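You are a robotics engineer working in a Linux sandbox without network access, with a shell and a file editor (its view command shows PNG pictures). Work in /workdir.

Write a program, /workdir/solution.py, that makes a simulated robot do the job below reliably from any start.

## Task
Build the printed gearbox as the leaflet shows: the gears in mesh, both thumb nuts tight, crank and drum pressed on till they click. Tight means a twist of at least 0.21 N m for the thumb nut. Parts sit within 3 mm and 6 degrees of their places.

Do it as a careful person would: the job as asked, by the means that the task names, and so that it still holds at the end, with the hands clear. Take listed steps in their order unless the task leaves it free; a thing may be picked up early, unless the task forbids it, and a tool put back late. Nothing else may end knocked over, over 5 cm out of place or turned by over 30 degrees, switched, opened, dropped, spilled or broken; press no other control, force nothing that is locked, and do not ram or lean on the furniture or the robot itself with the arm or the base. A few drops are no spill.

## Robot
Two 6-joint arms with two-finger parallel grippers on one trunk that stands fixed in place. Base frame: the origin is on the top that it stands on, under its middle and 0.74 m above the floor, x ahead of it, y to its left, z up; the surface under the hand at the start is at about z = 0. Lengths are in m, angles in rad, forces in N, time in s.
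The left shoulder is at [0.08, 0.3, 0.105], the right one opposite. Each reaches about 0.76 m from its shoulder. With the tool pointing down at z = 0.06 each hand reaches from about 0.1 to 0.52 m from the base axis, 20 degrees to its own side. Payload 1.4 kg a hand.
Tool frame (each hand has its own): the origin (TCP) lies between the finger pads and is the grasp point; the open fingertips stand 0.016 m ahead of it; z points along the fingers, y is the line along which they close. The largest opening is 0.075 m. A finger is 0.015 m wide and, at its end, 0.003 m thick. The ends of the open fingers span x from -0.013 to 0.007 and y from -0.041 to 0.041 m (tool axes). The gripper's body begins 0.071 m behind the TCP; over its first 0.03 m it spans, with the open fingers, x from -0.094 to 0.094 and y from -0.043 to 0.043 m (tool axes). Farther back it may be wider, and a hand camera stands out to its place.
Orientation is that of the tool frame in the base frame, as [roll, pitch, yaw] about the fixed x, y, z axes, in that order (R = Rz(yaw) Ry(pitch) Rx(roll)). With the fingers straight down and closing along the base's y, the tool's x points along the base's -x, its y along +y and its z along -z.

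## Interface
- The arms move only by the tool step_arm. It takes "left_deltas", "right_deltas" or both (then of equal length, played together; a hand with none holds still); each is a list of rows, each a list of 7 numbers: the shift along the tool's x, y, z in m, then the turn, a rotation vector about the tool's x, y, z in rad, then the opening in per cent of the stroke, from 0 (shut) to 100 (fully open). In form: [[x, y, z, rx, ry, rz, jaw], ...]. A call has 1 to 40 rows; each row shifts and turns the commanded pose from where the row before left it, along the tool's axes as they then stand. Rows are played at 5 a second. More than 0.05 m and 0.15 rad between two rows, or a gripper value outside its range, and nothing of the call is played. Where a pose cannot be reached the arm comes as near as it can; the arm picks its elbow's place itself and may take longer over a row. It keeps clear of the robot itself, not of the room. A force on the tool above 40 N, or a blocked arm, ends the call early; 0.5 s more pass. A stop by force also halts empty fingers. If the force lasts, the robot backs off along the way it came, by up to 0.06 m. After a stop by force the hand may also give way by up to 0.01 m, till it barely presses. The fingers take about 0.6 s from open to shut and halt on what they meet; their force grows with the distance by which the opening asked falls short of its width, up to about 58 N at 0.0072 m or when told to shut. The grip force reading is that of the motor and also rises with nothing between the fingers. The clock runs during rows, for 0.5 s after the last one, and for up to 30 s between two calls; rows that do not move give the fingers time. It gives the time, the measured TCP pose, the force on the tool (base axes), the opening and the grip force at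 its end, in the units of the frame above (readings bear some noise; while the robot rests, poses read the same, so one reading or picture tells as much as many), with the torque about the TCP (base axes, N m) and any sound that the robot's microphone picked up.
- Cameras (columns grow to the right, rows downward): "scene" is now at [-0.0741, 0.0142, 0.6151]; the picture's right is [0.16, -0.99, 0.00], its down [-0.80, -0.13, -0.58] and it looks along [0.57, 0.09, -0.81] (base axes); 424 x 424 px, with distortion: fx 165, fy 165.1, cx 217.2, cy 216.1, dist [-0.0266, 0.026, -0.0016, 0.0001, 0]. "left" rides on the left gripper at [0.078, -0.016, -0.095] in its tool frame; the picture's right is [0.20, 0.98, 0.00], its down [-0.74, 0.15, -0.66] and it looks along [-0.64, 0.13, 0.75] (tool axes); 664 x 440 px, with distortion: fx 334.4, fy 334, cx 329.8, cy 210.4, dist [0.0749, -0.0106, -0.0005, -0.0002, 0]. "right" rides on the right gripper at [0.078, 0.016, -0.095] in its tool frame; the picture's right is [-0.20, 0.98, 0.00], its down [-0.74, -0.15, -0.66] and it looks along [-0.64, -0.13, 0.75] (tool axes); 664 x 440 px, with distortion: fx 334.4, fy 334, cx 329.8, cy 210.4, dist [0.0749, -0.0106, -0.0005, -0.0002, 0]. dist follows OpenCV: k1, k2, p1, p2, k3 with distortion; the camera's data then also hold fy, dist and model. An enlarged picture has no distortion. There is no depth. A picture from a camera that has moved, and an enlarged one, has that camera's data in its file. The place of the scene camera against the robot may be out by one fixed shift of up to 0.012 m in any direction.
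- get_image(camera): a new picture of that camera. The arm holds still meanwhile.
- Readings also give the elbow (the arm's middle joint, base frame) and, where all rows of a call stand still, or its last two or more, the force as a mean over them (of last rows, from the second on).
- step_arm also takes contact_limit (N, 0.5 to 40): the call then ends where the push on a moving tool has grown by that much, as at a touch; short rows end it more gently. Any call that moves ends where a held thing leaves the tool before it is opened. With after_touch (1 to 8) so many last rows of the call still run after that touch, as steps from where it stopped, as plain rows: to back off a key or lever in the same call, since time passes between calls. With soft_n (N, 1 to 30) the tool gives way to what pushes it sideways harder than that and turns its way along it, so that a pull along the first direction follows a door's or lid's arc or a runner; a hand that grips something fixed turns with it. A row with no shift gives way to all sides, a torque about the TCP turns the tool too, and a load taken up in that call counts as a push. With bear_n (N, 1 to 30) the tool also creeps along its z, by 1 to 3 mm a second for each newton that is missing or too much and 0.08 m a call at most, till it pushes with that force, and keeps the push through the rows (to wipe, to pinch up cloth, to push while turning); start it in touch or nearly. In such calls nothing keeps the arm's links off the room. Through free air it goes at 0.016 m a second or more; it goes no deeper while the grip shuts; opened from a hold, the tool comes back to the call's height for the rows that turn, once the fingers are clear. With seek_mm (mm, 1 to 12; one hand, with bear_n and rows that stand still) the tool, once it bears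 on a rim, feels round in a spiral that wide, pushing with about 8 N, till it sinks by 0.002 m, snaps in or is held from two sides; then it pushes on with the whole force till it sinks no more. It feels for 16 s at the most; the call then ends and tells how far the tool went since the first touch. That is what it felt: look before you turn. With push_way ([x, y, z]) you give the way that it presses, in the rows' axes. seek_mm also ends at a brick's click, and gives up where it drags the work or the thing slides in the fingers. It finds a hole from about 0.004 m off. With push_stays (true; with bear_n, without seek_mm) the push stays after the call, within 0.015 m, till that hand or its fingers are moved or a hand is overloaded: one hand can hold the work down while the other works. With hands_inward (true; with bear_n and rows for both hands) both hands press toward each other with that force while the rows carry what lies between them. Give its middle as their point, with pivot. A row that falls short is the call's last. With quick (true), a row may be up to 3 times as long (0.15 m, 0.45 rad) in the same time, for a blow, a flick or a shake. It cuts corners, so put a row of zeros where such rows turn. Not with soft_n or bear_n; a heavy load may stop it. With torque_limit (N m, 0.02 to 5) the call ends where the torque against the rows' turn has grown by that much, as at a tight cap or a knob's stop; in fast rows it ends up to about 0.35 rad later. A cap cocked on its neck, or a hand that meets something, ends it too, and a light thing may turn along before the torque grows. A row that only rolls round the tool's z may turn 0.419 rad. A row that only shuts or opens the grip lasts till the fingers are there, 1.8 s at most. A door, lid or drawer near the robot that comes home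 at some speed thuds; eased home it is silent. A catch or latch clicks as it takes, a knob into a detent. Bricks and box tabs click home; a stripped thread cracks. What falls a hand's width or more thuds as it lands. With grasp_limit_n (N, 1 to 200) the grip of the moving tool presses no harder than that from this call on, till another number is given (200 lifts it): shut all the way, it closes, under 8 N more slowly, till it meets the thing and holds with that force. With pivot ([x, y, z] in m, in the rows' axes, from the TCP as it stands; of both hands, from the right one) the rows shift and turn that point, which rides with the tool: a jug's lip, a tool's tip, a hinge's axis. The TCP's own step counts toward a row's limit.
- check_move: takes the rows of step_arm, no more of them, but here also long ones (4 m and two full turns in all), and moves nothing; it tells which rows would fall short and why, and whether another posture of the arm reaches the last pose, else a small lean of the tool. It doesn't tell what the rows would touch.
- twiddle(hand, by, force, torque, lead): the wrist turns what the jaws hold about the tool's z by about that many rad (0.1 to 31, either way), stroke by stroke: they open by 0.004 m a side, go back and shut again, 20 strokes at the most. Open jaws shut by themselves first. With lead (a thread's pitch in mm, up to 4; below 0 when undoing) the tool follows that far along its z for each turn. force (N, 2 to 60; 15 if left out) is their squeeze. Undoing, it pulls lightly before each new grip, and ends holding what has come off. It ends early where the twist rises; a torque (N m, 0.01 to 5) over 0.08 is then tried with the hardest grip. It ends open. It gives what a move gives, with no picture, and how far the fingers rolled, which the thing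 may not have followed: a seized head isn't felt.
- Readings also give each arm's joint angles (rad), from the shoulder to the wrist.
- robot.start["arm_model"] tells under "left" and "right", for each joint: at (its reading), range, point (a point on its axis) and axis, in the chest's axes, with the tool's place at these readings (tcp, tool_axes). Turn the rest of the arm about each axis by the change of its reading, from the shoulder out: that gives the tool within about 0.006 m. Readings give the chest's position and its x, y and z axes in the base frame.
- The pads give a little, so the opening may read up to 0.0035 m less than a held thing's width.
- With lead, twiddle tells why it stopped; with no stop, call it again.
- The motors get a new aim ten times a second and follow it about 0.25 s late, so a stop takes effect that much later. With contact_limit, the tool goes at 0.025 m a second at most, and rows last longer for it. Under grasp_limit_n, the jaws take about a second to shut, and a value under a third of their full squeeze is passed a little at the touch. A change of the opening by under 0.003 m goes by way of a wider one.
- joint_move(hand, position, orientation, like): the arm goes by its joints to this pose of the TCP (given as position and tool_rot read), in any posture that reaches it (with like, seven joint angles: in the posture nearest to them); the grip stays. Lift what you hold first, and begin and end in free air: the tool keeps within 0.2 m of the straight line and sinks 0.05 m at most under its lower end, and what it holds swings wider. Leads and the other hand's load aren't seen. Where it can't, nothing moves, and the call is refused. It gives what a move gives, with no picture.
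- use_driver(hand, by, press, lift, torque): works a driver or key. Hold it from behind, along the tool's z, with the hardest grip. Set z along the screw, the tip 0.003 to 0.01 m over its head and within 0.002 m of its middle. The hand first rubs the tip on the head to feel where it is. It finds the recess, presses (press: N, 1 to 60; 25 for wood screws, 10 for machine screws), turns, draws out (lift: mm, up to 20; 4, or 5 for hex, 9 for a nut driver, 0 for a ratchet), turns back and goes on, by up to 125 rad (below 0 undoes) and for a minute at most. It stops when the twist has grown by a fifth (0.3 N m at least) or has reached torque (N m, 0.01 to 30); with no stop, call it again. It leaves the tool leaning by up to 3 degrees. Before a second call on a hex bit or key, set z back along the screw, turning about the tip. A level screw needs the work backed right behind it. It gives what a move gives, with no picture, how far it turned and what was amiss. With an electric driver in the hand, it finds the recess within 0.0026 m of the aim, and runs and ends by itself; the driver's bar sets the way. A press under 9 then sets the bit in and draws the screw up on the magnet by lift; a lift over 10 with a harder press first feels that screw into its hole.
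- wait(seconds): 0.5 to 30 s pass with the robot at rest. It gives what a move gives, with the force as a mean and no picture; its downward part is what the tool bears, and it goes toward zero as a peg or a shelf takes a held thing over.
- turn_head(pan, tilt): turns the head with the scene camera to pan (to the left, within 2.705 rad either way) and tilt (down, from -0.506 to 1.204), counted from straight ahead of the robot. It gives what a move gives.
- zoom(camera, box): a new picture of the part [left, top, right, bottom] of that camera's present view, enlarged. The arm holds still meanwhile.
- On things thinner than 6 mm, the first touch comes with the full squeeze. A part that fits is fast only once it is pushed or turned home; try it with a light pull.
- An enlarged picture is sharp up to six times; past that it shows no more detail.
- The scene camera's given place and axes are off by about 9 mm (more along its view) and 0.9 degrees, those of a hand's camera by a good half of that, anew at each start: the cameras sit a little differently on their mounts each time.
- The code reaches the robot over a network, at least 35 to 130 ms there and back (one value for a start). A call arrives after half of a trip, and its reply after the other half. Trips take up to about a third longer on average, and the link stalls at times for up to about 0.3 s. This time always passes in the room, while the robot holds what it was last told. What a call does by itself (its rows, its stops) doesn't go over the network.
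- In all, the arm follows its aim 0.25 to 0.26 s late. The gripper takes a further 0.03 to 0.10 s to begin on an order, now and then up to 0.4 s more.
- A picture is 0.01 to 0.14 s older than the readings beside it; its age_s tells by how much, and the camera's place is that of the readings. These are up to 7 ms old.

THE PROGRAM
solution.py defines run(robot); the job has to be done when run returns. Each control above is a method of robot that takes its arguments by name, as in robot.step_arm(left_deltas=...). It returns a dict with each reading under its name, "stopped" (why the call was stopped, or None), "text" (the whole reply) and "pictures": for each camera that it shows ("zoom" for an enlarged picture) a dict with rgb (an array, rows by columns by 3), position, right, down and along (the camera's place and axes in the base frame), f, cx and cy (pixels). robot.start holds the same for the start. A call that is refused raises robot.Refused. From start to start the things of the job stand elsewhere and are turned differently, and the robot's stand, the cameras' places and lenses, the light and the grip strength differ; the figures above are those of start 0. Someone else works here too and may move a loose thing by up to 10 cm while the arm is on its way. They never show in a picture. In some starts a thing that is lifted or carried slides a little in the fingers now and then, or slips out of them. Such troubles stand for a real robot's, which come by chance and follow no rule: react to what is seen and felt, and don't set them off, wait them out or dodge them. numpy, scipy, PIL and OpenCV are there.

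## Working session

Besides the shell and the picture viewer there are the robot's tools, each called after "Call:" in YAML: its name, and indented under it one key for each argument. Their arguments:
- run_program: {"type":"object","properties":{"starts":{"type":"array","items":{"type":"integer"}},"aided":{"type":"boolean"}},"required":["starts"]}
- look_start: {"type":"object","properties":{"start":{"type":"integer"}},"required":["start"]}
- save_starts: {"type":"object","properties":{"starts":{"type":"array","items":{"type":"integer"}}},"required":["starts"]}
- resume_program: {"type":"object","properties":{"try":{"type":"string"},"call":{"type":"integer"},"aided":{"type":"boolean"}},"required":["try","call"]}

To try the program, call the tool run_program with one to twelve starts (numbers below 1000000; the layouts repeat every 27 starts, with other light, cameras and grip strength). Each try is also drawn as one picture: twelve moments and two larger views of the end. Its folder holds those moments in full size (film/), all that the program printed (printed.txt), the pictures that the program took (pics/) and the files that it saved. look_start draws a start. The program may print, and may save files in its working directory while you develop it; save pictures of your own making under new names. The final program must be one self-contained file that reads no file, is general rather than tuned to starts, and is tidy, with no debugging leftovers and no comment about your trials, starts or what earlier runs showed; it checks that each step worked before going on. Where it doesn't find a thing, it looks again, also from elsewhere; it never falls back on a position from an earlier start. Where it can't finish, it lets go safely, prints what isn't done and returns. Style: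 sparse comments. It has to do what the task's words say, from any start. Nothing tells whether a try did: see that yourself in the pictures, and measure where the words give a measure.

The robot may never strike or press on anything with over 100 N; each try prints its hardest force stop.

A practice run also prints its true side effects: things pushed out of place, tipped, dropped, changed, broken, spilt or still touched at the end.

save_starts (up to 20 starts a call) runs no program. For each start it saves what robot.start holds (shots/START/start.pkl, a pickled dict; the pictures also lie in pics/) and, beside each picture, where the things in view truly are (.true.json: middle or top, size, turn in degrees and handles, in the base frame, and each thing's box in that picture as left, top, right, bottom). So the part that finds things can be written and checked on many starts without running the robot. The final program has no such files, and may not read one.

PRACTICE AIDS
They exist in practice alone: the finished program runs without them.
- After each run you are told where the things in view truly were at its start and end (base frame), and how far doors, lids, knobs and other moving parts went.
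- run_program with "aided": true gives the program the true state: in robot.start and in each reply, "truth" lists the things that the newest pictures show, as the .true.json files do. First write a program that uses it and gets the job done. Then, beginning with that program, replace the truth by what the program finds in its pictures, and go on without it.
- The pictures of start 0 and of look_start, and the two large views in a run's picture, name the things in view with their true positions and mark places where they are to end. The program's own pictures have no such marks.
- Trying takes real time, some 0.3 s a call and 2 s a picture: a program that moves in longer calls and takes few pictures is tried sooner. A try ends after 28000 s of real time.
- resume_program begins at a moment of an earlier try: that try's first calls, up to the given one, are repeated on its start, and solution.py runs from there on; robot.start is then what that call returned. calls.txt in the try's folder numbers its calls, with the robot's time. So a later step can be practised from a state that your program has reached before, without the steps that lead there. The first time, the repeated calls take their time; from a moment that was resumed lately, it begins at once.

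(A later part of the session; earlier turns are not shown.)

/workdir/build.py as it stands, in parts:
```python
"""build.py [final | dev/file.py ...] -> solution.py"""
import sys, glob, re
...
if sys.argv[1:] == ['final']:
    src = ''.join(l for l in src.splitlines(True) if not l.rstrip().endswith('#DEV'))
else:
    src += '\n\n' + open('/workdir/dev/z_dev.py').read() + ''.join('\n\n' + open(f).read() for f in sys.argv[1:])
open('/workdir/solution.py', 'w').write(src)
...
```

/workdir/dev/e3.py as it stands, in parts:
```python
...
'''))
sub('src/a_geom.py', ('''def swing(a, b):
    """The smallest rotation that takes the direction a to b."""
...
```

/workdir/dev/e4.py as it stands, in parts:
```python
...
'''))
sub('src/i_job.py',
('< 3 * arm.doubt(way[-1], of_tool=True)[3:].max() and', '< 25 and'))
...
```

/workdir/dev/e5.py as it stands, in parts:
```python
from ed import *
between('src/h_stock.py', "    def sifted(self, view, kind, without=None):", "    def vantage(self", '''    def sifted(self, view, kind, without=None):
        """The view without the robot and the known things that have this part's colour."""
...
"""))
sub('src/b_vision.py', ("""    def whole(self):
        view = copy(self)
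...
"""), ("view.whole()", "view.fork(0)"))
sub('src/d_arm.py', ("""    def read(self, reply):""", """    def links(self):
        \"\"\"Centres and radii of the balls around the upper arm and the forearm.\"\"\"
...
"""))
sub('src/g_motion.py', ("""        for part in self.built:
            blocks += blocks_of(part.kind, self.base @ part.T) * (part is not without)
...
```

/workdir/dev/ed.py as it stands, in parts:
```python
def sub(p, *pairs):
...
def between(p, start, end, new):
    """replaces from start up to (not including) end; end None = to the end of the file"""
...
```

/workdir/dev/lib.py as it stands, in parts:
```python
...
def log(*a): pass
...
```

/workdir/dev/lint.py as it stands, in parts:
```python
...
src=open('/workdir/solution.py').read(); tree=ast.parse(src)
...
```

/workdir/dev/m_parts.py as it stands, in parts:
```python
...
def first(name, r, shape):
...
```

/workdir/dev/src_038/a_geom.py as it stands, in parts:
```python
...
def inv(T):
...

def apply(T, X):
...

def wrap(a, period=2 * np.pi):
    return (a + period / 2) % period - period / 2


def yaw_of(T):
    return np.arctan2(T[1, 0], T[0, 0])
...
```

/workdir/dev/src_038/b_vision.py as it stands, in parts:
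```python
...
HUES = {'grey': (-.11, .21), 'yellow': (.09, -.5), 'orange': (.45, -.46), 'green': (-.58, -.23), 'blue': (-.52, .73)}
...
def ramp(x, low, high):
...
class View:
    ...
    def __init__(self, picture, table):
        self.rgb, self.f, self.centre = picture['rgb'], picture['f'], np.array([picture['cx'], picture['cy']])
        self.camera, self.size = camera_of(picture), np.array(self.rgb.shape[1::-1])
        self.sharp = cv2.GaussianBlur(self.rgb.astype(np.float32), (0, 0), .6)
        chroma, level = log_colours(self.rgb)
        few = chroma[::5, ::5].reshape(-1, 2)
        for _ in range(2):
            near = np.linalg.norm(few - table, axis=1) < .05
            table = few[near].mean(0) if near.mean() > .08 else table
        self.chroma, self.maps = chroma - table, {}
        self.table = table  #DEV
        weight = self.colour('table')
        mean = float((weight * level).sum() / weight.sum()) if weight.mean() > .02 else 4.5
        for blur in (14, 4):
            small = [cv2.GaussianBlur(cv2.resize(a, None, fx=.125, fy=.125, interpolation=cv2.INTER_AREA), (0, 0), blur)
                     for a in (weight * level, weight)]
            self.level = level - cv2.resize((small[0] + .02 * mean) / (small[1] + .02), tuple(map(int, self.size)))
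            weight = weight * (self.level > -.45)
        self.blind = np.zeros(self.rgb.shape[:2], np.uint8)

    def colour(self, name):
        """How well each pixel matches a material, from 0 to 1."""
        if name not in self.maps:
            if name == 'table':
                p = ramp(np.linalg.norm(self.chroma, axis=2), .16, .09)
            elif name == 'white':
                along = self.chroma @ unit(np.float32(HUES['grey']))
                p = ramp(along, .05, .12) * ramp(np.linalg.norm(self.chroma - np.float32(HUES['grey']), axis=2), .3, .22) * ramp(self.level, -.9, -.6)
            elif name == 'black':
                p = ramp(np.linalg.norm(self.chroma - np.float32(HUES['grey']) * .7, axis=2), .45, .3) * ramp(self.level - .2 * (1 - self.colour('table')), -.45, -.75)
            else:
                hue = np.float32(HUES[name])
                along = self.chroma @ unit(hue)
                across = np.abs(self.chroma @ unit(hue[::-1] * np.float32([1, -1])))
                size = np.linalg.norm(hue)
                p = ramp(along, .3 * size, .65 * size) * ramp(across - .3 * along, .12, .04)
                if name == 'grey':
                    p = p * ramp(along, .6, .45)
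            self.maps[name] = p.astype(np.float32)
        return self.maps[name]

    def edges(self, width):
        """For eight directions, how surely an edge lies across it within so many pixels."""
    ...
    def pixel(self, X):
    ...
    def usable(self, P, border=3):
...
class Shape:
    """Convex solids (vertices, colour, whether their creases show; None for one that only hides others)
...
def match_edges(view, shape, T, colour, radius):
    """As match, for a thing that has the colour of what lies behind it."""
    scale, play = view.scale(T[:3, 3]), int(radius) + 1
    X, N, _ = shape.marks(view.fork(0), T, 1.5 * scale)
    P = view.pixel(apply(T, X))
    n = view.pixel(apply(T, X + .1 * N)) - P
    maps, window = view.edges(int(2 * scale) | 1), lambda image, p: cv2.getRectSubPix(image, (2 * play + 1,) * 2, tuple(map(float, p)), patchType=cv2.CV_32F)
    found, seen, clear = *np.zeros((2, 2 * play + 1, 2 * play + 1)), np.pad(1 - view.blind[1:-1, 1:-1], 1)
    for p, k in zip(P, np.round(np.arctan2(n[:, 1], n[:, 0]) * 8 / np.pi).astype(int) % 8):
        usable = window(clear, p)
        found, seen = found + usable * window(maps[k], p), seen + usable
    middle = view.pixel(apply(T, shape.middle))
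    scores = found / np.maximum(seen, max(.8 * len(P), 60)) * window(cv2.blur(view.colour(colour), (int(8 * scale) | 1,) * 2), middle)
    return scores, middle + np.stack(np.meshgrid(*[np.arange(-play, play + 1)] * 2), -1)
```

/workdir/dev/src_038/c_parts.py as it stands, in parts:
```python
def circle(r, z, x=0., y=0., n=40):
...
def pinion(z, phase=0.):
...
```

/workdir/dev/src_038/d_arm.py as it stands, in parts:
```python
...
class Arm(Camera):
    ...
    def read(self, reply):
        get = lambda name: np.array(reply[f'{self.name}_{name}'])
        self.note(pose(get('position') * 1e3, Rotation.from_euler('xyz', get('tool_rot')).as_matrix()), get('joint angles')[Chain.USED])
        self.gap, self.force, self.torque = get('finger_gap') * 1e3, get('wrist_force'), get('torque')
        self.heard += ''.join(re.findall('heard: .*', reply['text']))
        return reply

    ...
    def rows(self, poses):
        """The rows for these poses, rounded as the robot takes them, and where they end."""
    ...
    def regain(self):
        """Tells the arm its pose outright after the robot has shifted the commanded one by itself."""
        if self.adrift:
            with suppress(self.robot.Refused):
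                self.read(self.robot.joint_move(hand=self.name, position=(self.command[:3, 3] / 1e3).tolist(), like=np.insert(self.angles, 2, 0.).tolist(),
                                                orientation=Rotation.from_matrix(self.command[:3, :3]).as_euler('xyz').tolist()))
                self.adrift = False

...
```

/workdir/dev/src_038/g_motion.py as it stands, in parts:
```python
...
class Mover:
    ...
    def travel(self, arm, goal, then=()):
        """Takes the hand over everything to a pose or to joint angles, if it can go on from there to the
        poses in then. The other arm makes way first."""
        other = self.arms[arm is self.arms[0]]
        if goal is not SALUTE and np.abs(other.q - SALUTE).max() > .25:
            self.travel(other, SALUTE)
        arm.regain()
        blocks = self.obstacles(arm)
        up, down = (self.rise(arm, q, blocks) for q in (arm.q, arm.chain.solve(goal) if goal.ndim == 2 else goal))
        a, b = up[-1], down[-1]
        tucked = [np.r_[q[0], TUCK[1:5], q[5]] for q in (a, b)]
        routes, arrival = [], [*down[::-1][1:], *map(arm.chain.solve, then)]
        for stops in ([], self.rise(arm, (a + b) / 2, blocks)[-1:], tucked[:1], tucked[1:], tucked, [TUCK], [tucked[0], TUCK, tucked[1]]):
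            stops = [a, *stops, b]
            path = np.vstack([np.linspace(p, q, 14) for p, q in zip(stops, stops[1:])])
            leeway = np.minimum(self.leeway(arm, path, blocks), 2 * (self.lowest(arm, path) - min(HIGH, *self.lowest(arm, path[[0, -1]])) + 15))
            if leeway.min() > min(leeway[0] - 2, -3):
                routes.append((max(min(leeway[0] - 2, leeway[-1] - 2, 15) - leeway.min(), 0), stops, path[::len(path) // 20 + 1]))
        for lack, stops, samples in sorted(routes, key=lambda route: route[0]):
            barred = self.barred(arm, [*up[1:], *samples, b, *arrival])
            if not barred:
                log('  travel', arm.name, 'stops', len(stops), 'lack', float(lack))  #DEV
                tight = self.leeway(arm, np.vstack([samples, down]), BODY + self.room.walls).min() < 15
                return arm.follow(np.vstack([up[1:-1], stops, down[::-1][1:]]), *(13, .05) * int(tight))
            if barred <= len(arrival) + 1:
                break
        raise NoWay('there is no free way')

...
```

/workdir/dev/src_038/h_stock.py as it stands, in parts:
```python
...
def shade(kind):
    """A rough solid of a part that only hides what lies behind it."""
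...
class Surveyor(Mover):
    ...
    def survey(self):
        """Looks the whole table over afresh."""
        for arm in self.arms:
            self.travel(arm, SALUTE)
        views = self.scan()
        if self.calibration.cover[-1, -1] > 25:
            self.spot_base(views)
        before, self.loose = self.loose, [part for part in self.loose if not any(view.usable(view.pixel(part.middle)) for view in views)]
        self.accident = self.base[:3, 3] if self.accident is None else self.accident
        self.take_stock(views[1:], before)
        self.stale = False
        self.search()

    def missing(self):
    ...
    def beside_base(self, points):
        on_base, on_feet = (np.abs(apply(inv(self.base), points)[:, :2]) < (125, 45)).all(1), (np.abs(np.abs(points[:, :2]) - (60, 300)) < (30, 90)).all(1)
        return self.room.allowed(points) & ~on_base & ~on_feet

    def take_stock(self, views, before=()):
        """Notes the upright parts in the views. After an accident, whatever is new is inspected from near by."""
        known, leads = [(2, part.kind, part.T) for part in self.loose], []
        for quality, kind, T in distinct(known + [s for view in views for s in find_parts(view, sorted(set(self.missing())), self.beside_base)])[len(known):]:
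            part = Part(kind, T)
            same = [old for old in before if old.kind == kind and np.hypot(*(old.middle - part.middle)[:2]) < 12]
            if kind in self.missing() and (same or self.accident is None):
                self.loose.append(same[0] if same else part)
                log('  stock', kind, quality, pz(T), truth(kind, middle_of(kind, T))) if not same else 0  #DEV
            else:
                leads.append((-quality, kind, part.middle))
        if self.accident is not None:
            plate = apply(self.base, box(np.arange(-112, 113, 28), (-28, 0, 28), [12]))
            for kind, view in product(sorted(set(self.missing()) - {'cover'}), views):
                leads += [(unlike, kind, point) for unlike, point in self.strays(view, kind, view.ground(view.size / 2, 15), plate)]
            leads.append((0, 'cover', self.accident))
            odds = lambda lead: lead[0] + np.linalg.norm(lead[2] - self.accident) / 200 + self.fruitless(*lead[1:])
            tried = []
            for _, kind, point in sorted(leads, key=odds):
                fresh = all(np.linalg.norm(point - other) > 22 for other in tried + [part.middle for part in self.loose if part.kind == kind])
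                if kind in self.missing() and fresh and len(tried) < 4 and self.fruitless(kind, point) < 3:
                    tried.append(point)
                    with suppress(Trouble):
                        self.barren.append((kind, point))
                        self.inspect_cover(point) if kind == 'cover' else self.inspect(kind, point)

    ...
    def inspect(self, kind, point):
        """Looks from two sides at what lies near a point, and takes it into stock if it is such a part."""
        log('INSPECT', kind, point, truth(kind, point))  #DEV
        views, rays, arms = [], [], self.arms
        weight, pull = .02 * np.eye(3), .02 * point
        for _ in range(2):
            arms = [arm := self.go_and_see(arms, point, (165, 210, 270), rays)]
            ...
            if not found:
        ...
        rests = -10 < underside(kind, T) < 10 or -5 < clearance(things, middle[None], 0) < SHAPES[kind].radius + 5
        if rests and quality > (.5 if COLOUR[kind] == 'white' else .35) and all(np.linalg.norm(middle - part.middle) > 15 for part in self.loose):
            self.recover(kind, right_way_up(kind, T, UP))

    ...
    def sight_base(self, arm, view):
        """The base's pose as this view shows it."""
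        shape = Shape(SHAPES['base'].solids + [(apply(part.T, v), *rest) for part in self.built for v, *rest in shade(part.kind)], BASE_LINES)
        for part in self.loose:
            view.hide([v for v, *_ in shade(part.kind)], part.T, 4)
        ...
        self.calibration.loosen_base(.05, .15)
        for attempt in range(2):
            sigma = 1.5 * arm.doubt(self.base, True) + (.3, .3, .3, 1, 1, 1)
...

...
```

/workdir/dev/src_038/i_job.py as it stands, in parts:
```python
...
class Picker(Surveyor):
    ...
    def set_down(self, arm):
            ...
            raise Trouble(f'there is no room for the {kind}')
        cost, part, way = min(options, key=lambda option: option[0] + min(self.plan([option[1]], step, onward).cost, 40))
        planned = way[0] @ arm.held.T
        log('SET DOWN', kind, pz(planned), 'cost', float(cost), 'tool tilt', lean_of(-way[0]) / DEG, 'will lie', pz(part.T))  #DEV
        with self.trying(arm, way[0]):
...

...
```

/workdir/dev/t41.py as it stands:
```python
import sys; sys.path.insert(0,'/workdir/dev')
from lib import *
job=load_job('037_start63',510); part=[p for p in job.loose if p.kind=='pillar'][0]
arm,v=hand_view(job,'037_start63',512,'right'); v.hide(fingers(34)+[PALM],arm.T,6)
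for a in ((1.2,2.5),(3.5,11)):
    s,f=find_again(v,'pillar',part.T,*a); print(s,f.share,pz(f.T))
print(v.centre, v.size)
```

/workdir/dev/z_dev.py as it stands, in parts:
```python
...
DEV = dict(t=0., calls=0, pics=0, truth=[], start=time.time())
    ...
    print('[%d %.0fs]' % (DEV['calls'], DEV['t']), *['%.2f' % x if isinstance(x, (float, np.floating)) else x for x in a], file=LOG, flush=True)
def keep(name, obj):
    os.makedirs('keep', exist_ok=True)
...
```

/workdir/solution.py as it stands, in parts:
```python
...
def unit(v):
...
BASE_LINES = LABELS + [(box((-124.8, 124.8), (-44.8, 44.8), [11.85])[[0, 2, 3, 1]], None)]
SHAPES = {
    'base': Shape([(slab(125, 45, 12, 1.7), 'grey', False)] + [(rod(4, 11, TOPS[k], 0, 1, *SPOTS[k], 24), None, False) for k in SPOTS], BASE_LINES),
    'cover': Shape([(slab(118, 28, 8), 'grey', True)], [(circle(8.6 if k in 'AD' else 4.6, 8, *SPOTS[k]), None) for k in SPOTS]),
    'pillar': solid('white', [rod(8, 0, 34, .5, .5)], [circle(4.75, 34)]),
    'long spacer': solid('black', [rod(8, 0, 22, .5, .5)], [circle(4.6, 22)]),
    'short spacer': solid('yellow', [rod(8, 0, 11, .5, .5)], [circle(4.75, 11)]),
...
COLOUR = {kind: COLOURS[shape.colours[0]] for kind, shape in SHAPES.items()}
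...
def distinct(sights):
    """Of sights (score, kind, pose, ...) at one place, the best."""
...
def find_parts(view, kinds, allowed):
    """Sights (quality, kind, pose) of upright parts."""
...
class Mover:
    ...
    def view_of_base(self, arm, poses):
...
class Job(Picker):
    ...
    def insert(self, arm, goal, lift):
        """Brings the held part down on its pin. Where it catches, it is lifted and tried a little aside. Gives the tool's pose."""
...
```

```bash
cd /workdir/dev && cat > /tmp/e.py <<'EOF'
from ed import *
sub('src/a_geom.py', ("""def wrap(a, period=2 * np.pi):
    return (a + period / 2) % period - period / 2


""", ""))
sub('dev/z_dev.py', ("def keep(name, obj):", "def wrap(a, period=2 * np.pi):\n    return (a + period / 2) % period - period / 2\ndef keep(name, obj):"))
sub('src/d_arm.py', ("        self.gap, self.force, self.torque = get('finger_gap') * 1e3, get('wrist_force'), get('torque')\n",
 "        self.gap, self.torque = get('finger_gap') * 1e3, get('torque')\n        self.force = get('wrist_force')  #DEV\n"))
sub('src/g_motion.py', ("for lack, stops, samples in sorted(routes", "for _, stops, samples in sorted(routes"), ("'lack', float(lack))", "'lack', float(_))"))
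sub('src/h_stock.py', ("for attempt in range(2):", "for _ in range(2):"),
 ("        on_base, on_feet = (np.abs(apply(inv(self.base), points)[:, :2]) < (125, 45)).all(1), (np.abs(np.abs(points[:, :2]) - (60, 300)) < (30, 90)).all(1)\n",
  "        on_base = (np.abs(apply(inv(self.base), points)[:, :2]) < (125, 45)).all(1)\n        on_feet = (np.abs(np.abs(points[:, :2]) - (60, 300)) < (30, 90)).all(1)\n"),
 ("        for quality, kind, T in distinct(known + [s for view in views for s in find_parts(view, sorted(set(self.missing())), self.beside_base)])[len(known):]:\n",
  "        sights = [sight for view in views for sight in find_parts(view, sorted(set(self.missing())), self.beside_base)]\n        for quality, kind, T in distinct(known + sights)[len(known):]:\n"))
sub('src/i_job.py', ("        cost, part, way = min(options, key", "        _, part, way = min(options, key"), ("'cost', float(cost), 'tool tilt'", "'cost', float(_), 'tool tilt'"))
sub('src/b_vision.py', ("    maps, window = view.edges(int(2 * scale) | 1), lambda image, p: cv2.getRectSubPix", "    maps = view.edges(int(2 * scale) | 1)\n    window = lambda image, p: cv2.getRectSubPix"))
EOF
PYTHONPATH=. python3 /tmp/e.py; cat > fold.py <<'EOF'
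"""Folds over-long lines; the syntax tree stays the same."""
import ast, io, tokenize
LIMIT = 120
RANK = {'for': 0, 'if': 1, 'else': 1, ',': 1.5, 'or': 2, 'and': 2, '|': 3, '&': 3, '+': 3, '-': 3, '*': 5, '@': 6, '/': 6}
def once(src, skip):
    lines = src.split('\n'); stack = []; by = {}; prev = None; first = {}
    for t in tokenize.generate_tokens(io.StringIO(src).readline):
        if t.type in (tokenize.NAME, tokenize.OP, tokenize.NUMBER, tokenize.STRING) or 'FSTRING' in tokenize.tok_name[t.type]:
            row, col = t.start; line = lines[row - 1]
            first.setdefault(row, (t, len(stack)))
            if len(line) > LIMIT and line not in skip and prev and prev.start[0] == row and line[col - 1] == ' ':
                key = ',' if prev.string == ',' else t.string if t.string in RANK and t.string != ',' and line[t.end[1]:t.end[1] + 1] == ' ' else None
                lam = any(s[2] for s in stack[-1:])
                if key and not (key == ',' and lam): by.setdefault(row, []).append((col, key, [s[:2] for s in stack]))
            if t.type == tokenize.OP and t.string in '([{': stack.append([row, col, False])
            elif t.type == tokenize.OP and t.string in ')]}': stack.pop()
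            elif stack and t.string in ('for', 'lambda'): stack[-1][2] = True
            elif stack and t.string in ('in', ':'): stack[-1][2] = False
            prev = t
    for row, cands in by.items():
        line, best = lines[row - 1], None
        body = line.lstrip(); ind = len(line) - len(body)
        for col, key, st in cands:
            head, tail, extra = line[:col].rstrip(), line[col:], 0
            if st:
                r, c = st[-1]; indent = c + 1 if lines[r - 1][c + 1:].strip() else ind
            else:
                if first[row][1] or line.count('(') != line.count(')') or line.count('[') != line.count(']'): continue
                if body.startswith(('return ', 'if ')): at = ind + body.index(' ') + 1
                elif body.startswith(('for ', 'with ', 'def ', 'elif ', 'while ')): continue
                else:
                    ats = [line.index(op) + len(op) for op in (' = ', ' += ', ' *= ', ' |= ') if op in line]
                    if not ats or min(ats) >= col: continue
                    at = min(ats)
                head, indent, extra = head[:at] + '(' + head[at:], at + 1 + 4 * body.startswith('if '), 2.5
                tail = tail[:-1] + '):' if body.startswith('if ') else tail + ')'
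            new = ' ' * indent + tail
            score = 3 * len(st) + RANK[key] + extra + 30 * (len(head) > LIMIT) + 15 * (len(new) > LIMIT) + max(len(head), len(new)) / 25 + 6 * (len(tail) < 12)
            if len(new) < len(line) - 3 and (best is None or score < best[0]): best = score, head + '\n' + new
        if best is None: skip.add(line); continue
        lines[row - 1] = best[1]
        return '\n'.join(lines)
def fold(src):
    tree, skip = ast.dump(ast.parse(src)), set()
    while (new := once(src, skip)): src = new
    assert ast.dump(ast.parse(src)) == tree
    return src
EOF
cd ..; python3 - <<'EOF'
s=open('build.py').read()
s=s.replace("endswith('#DEV'))\n","endswith('#DEV'))\n    sys.path.insert(0, '/workdir/dev'); from fold import fold; src = fold(src)\n")
open('build.py','w').write(s)
EOF
cp solution.py /tmp/before.py; python3 build.py final; python3 dev/lint.py; diff /tmp/before.py solution.py | grep '^>' | cut -c3- | sed -n '1,400p' | awk 'NR%1==0' | head -120; awk 'length>120' solution.py
```

```text
2221 lines
longest [123, 123, 125, 126, 131, 132, 132, 133] over 140: 0
        self.tcp = pose(np.array(model['tcp']) * 1e3 + chest,
                        Rotation.from_matrix(np.array(model['tool_axes']).T).as_matrix())
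                p = ramp(along, .05, .12) * ramp(np.linalg.norm(self.chroma - np.float32(HUES['grey']), axis=2),
                                                 .3, .22) * ramp(self.level, -.9, -.6)
                p = ramp(np.linalg.norm(self.chroma - np.float32(HUES['grey']) * .7, axis=2),
                         .45, .3) * ramp(self.level - .2 * (1 - self.colour('table')), -.45, -.75)
            slopes = [np.linalg.norm(gx * np.cos(a) + gy * np.sin(a), axis=2)
                      for a in np.arange(8, dtype=np.float32) * np.pi / 8]
            self.maps[width] = [cv2.dilate(np.tanh(np.maximum(slopes[k] - 1.5 * slopes[k - 4], 0) * gain),
                                           np.ones((width, width))) for k in range(8)]
                cv2.circle(self.blind, np.round(self.project(X)).astype(int).tolist(),
                           int(r * self.f * np.linalg.norm(X) / X[2] ** 2), 1, -1)
            edges.append(np.c_[a, b, n1, n2, bool(creases) & (bend < .5), np.full(len(a), colour),
                               np.zeros(len(a))][(bend < .99999) & (creases is not None)])
            edges.append(np.c_[a, b, np.where(a[:, 2:] > 0, UP, -UP), out, np.zeros(len(a)),
                               np.full(len(a), COLOURS.index(colour) if colour else -1), np.ones(len(a))])
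        self.share, self.count, self.merit, self.cover = (good[outer].mean(), good.sum(),
                                                          (good - .35).sum(), np.linalg.inv(H))
            cv2.fillConvexPoly(mask, cv2.convexHull(np.round((view.pixel(apply(T, hull)) - corner)
                                                             * zoom * 16).astype(np.int32)), 1, shift=4)
        warp = lambda a: cv2.warpAffine(a, np.c_[np.eye(2) * zoom, play - corner * zoom],
                                        tuple(map(int, size + 2 * play)))
    maps = view.edges(int(2 * scale) | 1)
    window = lambda image, p: cv2.getRectSubPix(image, (2 * play + 1,) * 2, tuple(map(float, p)), patchType=cv2.CV_32F)
    scores = (found / np.maximum(seen, max(.8 * len(P), 60))
              * window(cv2.blur(view.colour(colour), (int(8 * scale) | 1,) * 2), middle))
    return ([rod(21.8, z, z + 10, .3, .3)]
            + teeth(20, [(21.3, 2.1, 3.3), (24.4, 1.8, 3.4), (27.4, .6, 3.5), (21.3, .3, 5), (25, .3, 4.4)], z + 5))
POSTS = {'threaded 1': (-105.15, -17.), 'plain 1': (-105.15, 17.),
         'plain 2': (105.15, -17.), 'threaded 2': (105.15, 17.)}
    'base': Shape([(slab(125, 45, 12, 1.7), 'grey', False)]
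                  + [(rod(4, 11, TOPS[k], 0, 1, *SPOTS[k], 24), None, False) for k in SPOTS], BASE_LINES),
    'cover': Shape([(slab(118, 28, 8), 'grey', True)],
                   [(circle(8.6 if k in 'AD' else 4.6, 8, *SPOTS[k]), None) for k in SPOTS]),
    'thumb nut': solid('yellow', [rod(13.25, 4.7, 14), rod(8, 0, 8)]
                       + teeth(18, [(13.05, 1.7, 4.65), (14, .6, 4.65)], 9.35), [circle(4.35, 14), circle(4.35, 0)]),
    'crank': solid('orange',
                   [rod(11, 0, 11.7, .6, .6), rod(7.4, 0, 7.7, .5, .5, 27.7), box((8, 27.7), (-6.8, 6.8), (.3, 7.4)),
                              np.vstack([circle(r, z, 27.7) for r, z in ((5.8, 7), (7, 27.1), (5, 30))])],
                   [circle(5.1, 11.7), circle(5.1, 0)]),
    'input pinion': solid('orange', [rod(9.45, 0, 10, .3, .3), rod(8, 9, 44.5, 0, .5), rod(4.8, 40, 56, 0, 1.3)]
                          + pinion(0), [circle(4.3, 0)]),
    'double gear': solid('blue', wheel(0) + [rod(9.45, 9, 22, 0, .4)] + pinion(11.2, 9 * DEG),
                         [circle(4.3, 22), circle(4.3, 0)]),
PLAIN = {kind: Shape([(v, None, creases) for v, _, creases in shape.solids], shape.outlines)
         for kind, shape in SHAPES.items()}
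    for z, back, thick, r in ((16, -5, 2.5, 0), (11, -9, 3.5, 0), (5, -14, 4.5, 0),
                              (-2, -20, 6, 0), (-10, -27, 7.5, .5),
    balls += [(*apply(eye, (0, 0, -11.5)), 18),
              *[(*corner, 6) for corner in apply(eye, box((-12, 12), (-12, 12), (-23, 0)))]]
        housing = [(elbow + (x, -y, z), elbow + (x, y, z), 2, r)
                   for x, y, z, r in ((0, 30, 0, 48), (0, 32, 68, 50), (45, 18, 64, 44))]
        self.note(pose(get('position') * 1e3, Rotation.from_euler('xyz', get('tool_rot')).as_matrix()),
                  get('joint angles')[Chain.USED])
        self.gap, self.torque = get('finger_gap') * 1e3, get('torque')
        run = np.r_[0, np.cumsum(np.maximum(np.linalg.norm(np.diff(T[:, :3, 3], axis=0), axis=1) / speed,
                                            turn / spin) + 1e-9)]
            aims.append(np.clip(motor + self.lag + self.bias, self.chain.limits[:, 0] + .004,
                                self.chain.limits[:, 1] - .004))
            filled += list(between(A, B,
                                   int(max(np.linalg.norm(step[:3]) / .148, np.linalg.norm(step[3:]) / 49)) + 2)[1:])
        way = [between(A, B, int(np.linalg.norm(twist(inv(A) @ B) * np.repeat([200, 1], 3)) / 12) + 2)[1:]
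               for A, B in zip([self.T, *poses], poses)]
                self.read(self.robot.joint_move(hand=self.name, position=(self.command[:3, 3] / 1e3).tolist(),
                                                like=np.insert(self.angles, 2, 0.).tolist(),
                                                orientation=Rotation.from_matrix(self.command[:3,
                                                                                              :3]).as_euler('xyz').tolist()))
SPINS = {'double gear': (6, 12, -18, -12, -6), 'input pinion': (12, -12),
         'output gear': (6, -6), 'thumb nut': (-10,), 'crank': (8, -8)}
    rivals = [Fit(view, shapes[kind], shifted(T, d), sigma, reach)
              for shapes in (SHAPES, PLAIN) * int(fit.share < .7) for d in shifts]
        rivals = [Fit(view, shape, guess, sigma, 1.4 * step, fit.T @ pose(shift))
                  for shift in np.vstack([np.eye(3), -np.eye(3)]) * step]
    return max(((score, locate(view, kind, T, sigma, 4, [0])) for score, T in sights),
               key=lambda sight: sight[0] * sight[1].share)
        mask = cv2.morphologyEx(mask, operation,
                                cv2.getStructuringElement(cv2.MORPH_ELLIPSE, (int(mm * view.scale(point)) | 1,) * 2))
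    unlike = [abs(np.log(area / (1.2 * SHAPES[kind].radius * view.scale(X)) ** 2))
              for area, X in zip(stats[1:, 4], points)]
    rests = [resting(kind, R)
             for R in (np.eye(3), *rot(np.outer(np.arange(0, 180, 15) * DEG, UP)) @ rot((np.pi / 2, 0, 0)))]
    return [(4 * (.95 - score), middle_of(kind, T))
            for score, _, T in distinct([(score, kind, T) for score, T in sights])]
    return Rotation.from_euler('ZYZ', [(yaw, lean, spin)
                                       for lean in range(0, 91 if kind in TUBES else 181, step) for spin in spins
                                       for yaw in np.linspace(0, 360, int(360 * np.sin(lean * DEG) / step) + 1,
                                                              endpoint=False)], degrees=True).as_matrix()
    seen = [[glimpse(view, kind, [T], 12, FALLEN_MATCH[COLOUR[kind]]) for view in views]
            for T in pose(point - R @ middle, R)]
        second = locate(other, kind, shifted(first.T, apply(B, middle) - apply(first.T, middle)),
                        (2, 2, 10, 6, 6, 6), 4, plain)
        apart = (np.linalg.norm((first.T - second.T)[:3, 2])
                 + np.linalg.norm(apply(first.T, middle) - apply(second.T, middle)) / 150)
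        twins = [locate(view, kind, fit.T @ pose(UP * 2 * DISCS[kind], rot((np.pi, 0, 0))), (2, 2, 3, 2, 2, 2), 2)
                 for view, fit in zip(views, fits)]
        fits = max(fits, twins,
                   key=lambda pair: sum(fit.merit + 8 * min(underside(kind, fit.T) + 3, 0) for fit in pair))
    starts = [T for _, T in sorted((glimpse(beside, 'cover', [T], 110) for T in guesses),
                                   key=lambda sight: -sight[0])[:14]]
    rough = sorted((Fit(view, SHAPES['cover'], T, (15, 8, 6, 15, 10, 15), 26) for T in starts),
                   key=lambda fit: -fit.merit)
    return max((fit_plate(view, SHAPES['cover'], fit.T, (8, 5, 4, 12, 8, 10)) for fit in rough[:4]),
               key=lambda fit: fit.merit)
COLUMNS = {'pillar': [(0, 8, 34)], 'long spacer': [(0, 8, 22)],
           'short spacer': [(0, 8, 11)], 'thumb nut': [(0, 14, 14)],
              *[hull for y in (-300, 300)
                for hull in (rod(50, 0, 140, x=60, y=y), box((26, 94), (y - 97, y + 97), (0, 15)))]]
            self.walls.append(block(flat(a, 0, 0, -np.arctan(b)) @ flat(100, foot[0] + 215),
                                    100, 225, 5, 280, slope=.42))
        return (inside & (points[:, 0] > -110) & (points[:, 1] > -380)
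                & (np.abs(np.hypot(points[:, 0] - 20, points[:, 1]) - 500) < 455))
        return tuple(np.moveaxis(np.clip(np.round((points[..., :2] - self.CORNER) / self.CELL),
                                         0, np.array(self.bare.shape) - 1).astype(int), -1, 0))
         'output gear': Hold(16, 12.5),
         'double gear': Hold(28.3, 12.5, 0, np.arange(9, 360, 36)), 'thumb nut': Hold(28, 4.5),
         'winding drum': Hold(40, 1.5), 'crank': Hold(22, 2, 0, [0, 150, 165, 180, 195, 210]),
         'cover': Hold(56, 1.5, 0, [0, 180])}
STEEP_HOLDS = {'crank': Hold(14, 19, 27.7), 'winding drum': Hold(40, 10),
               'double gear': Hold(28.3, 12.5, 0, np.arange(9, 360, 12))}
                'winding drum': [Hold(40, 11)], 'thumb nut': [Hold(28, 11)],
        """Takes in the sight of the base, or of something upright on the table near a place; gives its pose after that."""
                                                                                              :3]).as_euler('xyz').tolist()))
# How a part is gripped: its width there, the height of the fingertips above its bottom, the offset along its x, and the yaws.
# For a part that is let go: up to which lean it falls upright, up to which on its side, and the leans of its other rests.
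    """Poses of the tool that close square to the axis of a fallen part, and the tool's tilt that would stand it upright in each."""
        """Ways to leave the held part on the table, the best first: cost, how it will lie, and the tool's poses there and above."""
        """Puts the held part, as nearly upright as may be, on a free patch of the table from where it can be brought to its seat."""
        """Brings the held part down on its pin. Where it catches, it is lifted and tried a little aside. Gives the tool's pose."""
        """How far above its seat the newest part is. If it is not to be seen, also from elsewhere, it counts as fallen."""
```

```bash
cd /workdir/dev && sed -i 's/^LIMIT = 120/LIMIT = 135/' fold.py && cat > /tmp/e.py <<'EOF'
from ed import *
sub('src/b_vision.py',
("""                along = self.chroma @ unit(np.float32(HUES['grey']))
                p = ramp(along, .05, .12) * ramp(np.linalg.norm(self.chroma - np.float32(HUES['grey']), axis=2), .3, .22) * ramp(self.level, -.9, -.6)
""", """                p = ramp(self.chroma @ unit(grey), .05, .12) * ramp(np.linalg.norm(self.chroma - grey, axis=2), .3, .22)
                p = p * ramp(self.level, -.9, -.6)
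"""),
("""                p = ramp(np.linalg.norm(self.chroma - np.float32(HUES['grey']) * .7, axis=2), .45, .3) * ramp(self.level - .2 * (1 - self.colour('table')), -.45, -.75)
""", """                p = ramp(np.linalg.norm(self.chroma - grey * .7, axis=2), .45, .3)
                p = p * ramp(self.level - .2 * (1 - self.colour('table')), -.45, -.75)
"""),
("        if name not in self.maps:\n            if name == 'table':", "        if name not in self.maps:\n            grey = np.float32(HUES['grey'])\n            if name == 'table':"),
("            cv2.fillConvexPoly(mask, cv2.convexHull(np.round((view.pixel(apply(T, hull)) - corner) * zoom * 16).astype(np.int32)), 1, shift=4)\n",
 "            points = np.round((view.pixel(apply(T, hull)) - corner) * zoom * 16).astype(np.int32)\n            cv2.fillConvexPoly(mask, cv2.convexHull(points), 1, shift=4)\n"),
("            edges.append(np.c_[a, b, n1, n2, bool(creases) & (bend < .5), np.full(len(a), colour), np.zeros(len(a))][(bend < .99999) & (creases is not None)])\n",
 "            rows = np.c_[a, b, n1, n2, bool(creases) & (bend < .5), np.full(len(a), colour), np.zeros(len(a))]\n            edges.append(rows[(bend < .99999) & (creases is not None)])\n"))
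between('src/d_arm.py', "            with suppress(self.robot.Refused):\n                self.read(self.robot.joint_move", "                self.adrift = False",
"""            position, turn = self.command[:3, 3] / 1e3, Rotation.from_matrix(self.command[:3, :3]).as_euler('xyz')
            with suppress(self.robot.Refused):
                self.read(self.robot.joint_move(hand=self.name, position=position.tolist(), orientation=turn.tolist(),
                                                like=np.insert(self.angles, 2, 0.).tolist()))
""")
sub('src/c_parts.py', ("(5, 30))])], [circle(5.1, 11.7), circle(5.1, 0)]),", "(5, 30))])],\n                   [circle(5.1, 11.7), circle(5.1, 0)]),"),
 ("(14, .6, 4.65)], 9.35), [circle(4.35, 14)", "(14, .6, 4.65)], 9.35),\n                       [circle(4.35, 14)"),
 ("+ pinion(0), [circle(4.3, 0)]),", "+ pinion(0),\n                          [circle(4.3, 0)]),"))
EOF
PYTHONPATH=. python3 /tmp/e.py; cd ..; python3 - <<'EOF'
import glob
src=''.join(l for f in sorted(glob.glob('src/*.py')) for l in open(f) if not l.rstrip().endswith('#DEV'))
open('/tmp/before.py','w').write(src)
EOF
python3 build.py final; python3 dev/lint.py; diff /tmp/before.py solution.py | grep '^>' | cut -c3- | awk 'NR%2==0' | cut -c1-140; grep -n "DEV\|log(\|snap(\|keep(\|open(\|truth" solution.py
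```

```text
2150 lines
longest [134, 134, 134, 135, 135, 135, 135, 135] over 140: 0
                                for k in range(8)]
                           int(r * self.f * np.linalg.norm(X) / X[2] ** 2), 1, -1)
                               np.full(len(a), COLOURS.index(colour) if colour else -1), np.ones(len(a))])
            + teeth(20, [(21.3, 2.1, 3.3), (24.4, 1.8, 3.4), (27.4, .6, 3.5), (21.3, .3, 5), (25, .3, 4.4)], z + 5))
                  BASE_LINES),
                  get('joint angles')[Chain.USED])
               for A, B in zip([self.T, *poses], poses)]
         'output gear': (6, -6), 'thumb nut': (-10,), 'crank': (8, -8)}
                  for shift in np.vstack([np.eye(3), -np.eye(3)]) * step]
                               degrees=True).as_matrix()
                 for view, fit in zip(views, fits)]
                                         0, np.array(self.bare.shape) - 1).astype(int), -1, 0))
                for part in parts if part is not without]
                       (centres[..., 2] - radii)[..., radii > 1.5].min(-1) - 7], 0)
                & (X[..., 1] < .25 * X[..., 2]) & (X[..., 2] < 420))
                      tucked[1:], tucked, [TUCK], [tucked[0], TUCK, tucked[1]]):
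                                2 * (self.lowest(arm, path) - min(HIGH, *self.lowest(arm, path[[0, -1]])) + 15))
    ('thumb nut', 'threaded 2', 61), ('crank', 'A', 58), ('winding drum', 'D', 58))]
                                          for part in self.loose if not any(view.usable(view.pixel(part.middle)) for view in views)]
                            for other in tried + [part.middle for part in self.loose if part.kind == kind])
                for unlike, X in found if unlike < 1.7 and self.room.allowed(X[None])[0] and clearance(BODY, X[None], 0) > -10]
                          blocks, 75) + distance / 150 + 3 * (1 + ray[:, 2])
                                                                                for part in self.loose):
                                  for radius in (130, 200, 280, 350) for yaw in (-1.5, 0, 1.5) for tilt in (0, .3)])
                 + np.linalg.norm(poses[:, :3, 3] - apply(self.base, (along, 0, height)), axis=1) / 150)
                                               for v, *rest in shade(part.kind)], BASE_LINES)
            (72, 12), (72, 24), *product((90, 97, 103, 120, 140, 160), [0])]
                          HOLDS[step.kind].width + 8) + 2 * (1 - self.view_of_base(arm, ways[:, 2])) ** 2
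                       for other in self.arms], 0)
178:    log = np.log(cv2.GaussianBlur(rgb.astype(np.float32), (0, 0), 1) + 4)
1041:    unlike = [abs(np.log(area / (1.2 * SHAPES[kind].radius * view.scale(X)) ** 2)) for area, X in zip(stats[1:, 4], points)]
```

```bash
cd /workdir/dev && cat > /tmp/e.py <<'EOF'
from ed import *
sub('src/h_stock.py',
("        before, self.loose = self.loose, [part for part in self.loose if not any(view.usable(view.pixel(part.middle)) for view in views)]\n",
 "        before = self.loose\n        self.loose = [part for part in before if not any(view.usable(view.pixel(part.middle)) for view in views)]\n"),
("        if rests and quality > (.5 if COLOUR[kind] == 'white' else .35) and all(np.linalg.norm(middle - part.middle) > 15 for part in self.loose):\n",
 "        new = all(np.linalg.norm(middle - part.middle) > 15 for part in self.loose)\n        if rests and new and quality > (.5 if COLOUR[kind] == 'white' else .35):\n"),
("blocks, 75) + distance / 150 + 3 * (1 + ray[:, 2])\n", "blocks, 75)\n        cost += distance / 150 + 3 * (1 + ray[:, 2])\n"),
("        shape = Shape(SHAPES['base'].solids + [(apply(part.T, v), *rest) for part in self.built for v, *rest in shade(part.kind)], BASE_LINES)\n",
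 "        on_top = [(apply(part.T, v), *rest) for part in self.built for v, *rest in shade(part.kind)]\n        shape = Shape(SHAPES['base'].solids + on_top, BASE_LINES)\n"))
sub('src/i_job.py', ("HOLDS[step.kind].width + 8) + 2 * (1 - self.view_of_base(arm, ways[:, 2])) ** 2\n", "HOLDS[step.kind].width + 8)\n        cost += 2 * (1 - self.view_of_base(arm, ways[:, 2])) ** 2\n"))
sub('src/b_vision.py', ("    log = np.log(cv2.GaussianBlur(rgb.astype(np.float32), (0, 0), 1) + 4)\n    return log[..., [0, 2]] - log[..., 1:2], log.mean(2)", "    logs = np.log(cv2.GaussianBlur(rgb.astype(np.float32), (0, 0), 1) + 4)\n    return logs[..., [0, 2]] - logs[..., 1:2], logs.mean(2)"))
EOF
PYTHONPATH=. python3 /tmp/e.py; cd ..; python3 dev/t41.py; python3 build.py final; python3 dev/lint.py; tail -32 solution.py; cp solution.py dev/final_039.py; rm -rf dev/src_039; cp -r src dev/src_039
```

```text
0.7938492776137911 0.4005774 (523.3 -73.5 -2.1 yaw -2.4 lean 1.6)
0.7938492776137911 0.7553244 (526.4 -47.0 -10.3 yaw -2.6 lean 1.7)
[345.5 442.6] [664 441]
2150 lines
longest [134, 134, 134, 135, 135, 135, 135, 135] over 140: 0
            try:
                self.place(self.holder() or self.fetch(step), step)
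            except Dropped as drop:
                self.stale, self.accident = True, drop.place
                raise
        if len(self.built) > index and step.kind == 'thumb nut':
            self.tighten(self.built[-1])
        return len(self.built) > index

    def retire(self):
        """Puts down what is still held and takes the hands clear."""
        arm = self.holder()
        if arm:
            self.set_down(arm)
        for arm in self.arms * bool(self.room):
            self.travel(arm, SALUTE)


def run(robot):
    job, to_do = Job(robot), list(STEPS)
    try:
        job.persist(job.begin)
        while to_do:
            job.persist(job.mount, to_do[0])
            del to_do[0]
        print('The gearbox is built.')
    except Trouble as trouble:
        print(f'Given up: {trouble}. Not done:', ', '.join(f'{step.kind} on {step.spot}' for step in to_do))
    try:
        job.persist(job.retire)
    except Trouble as trouble:
        print(f'The hands are not clear: {trouble}.')
```

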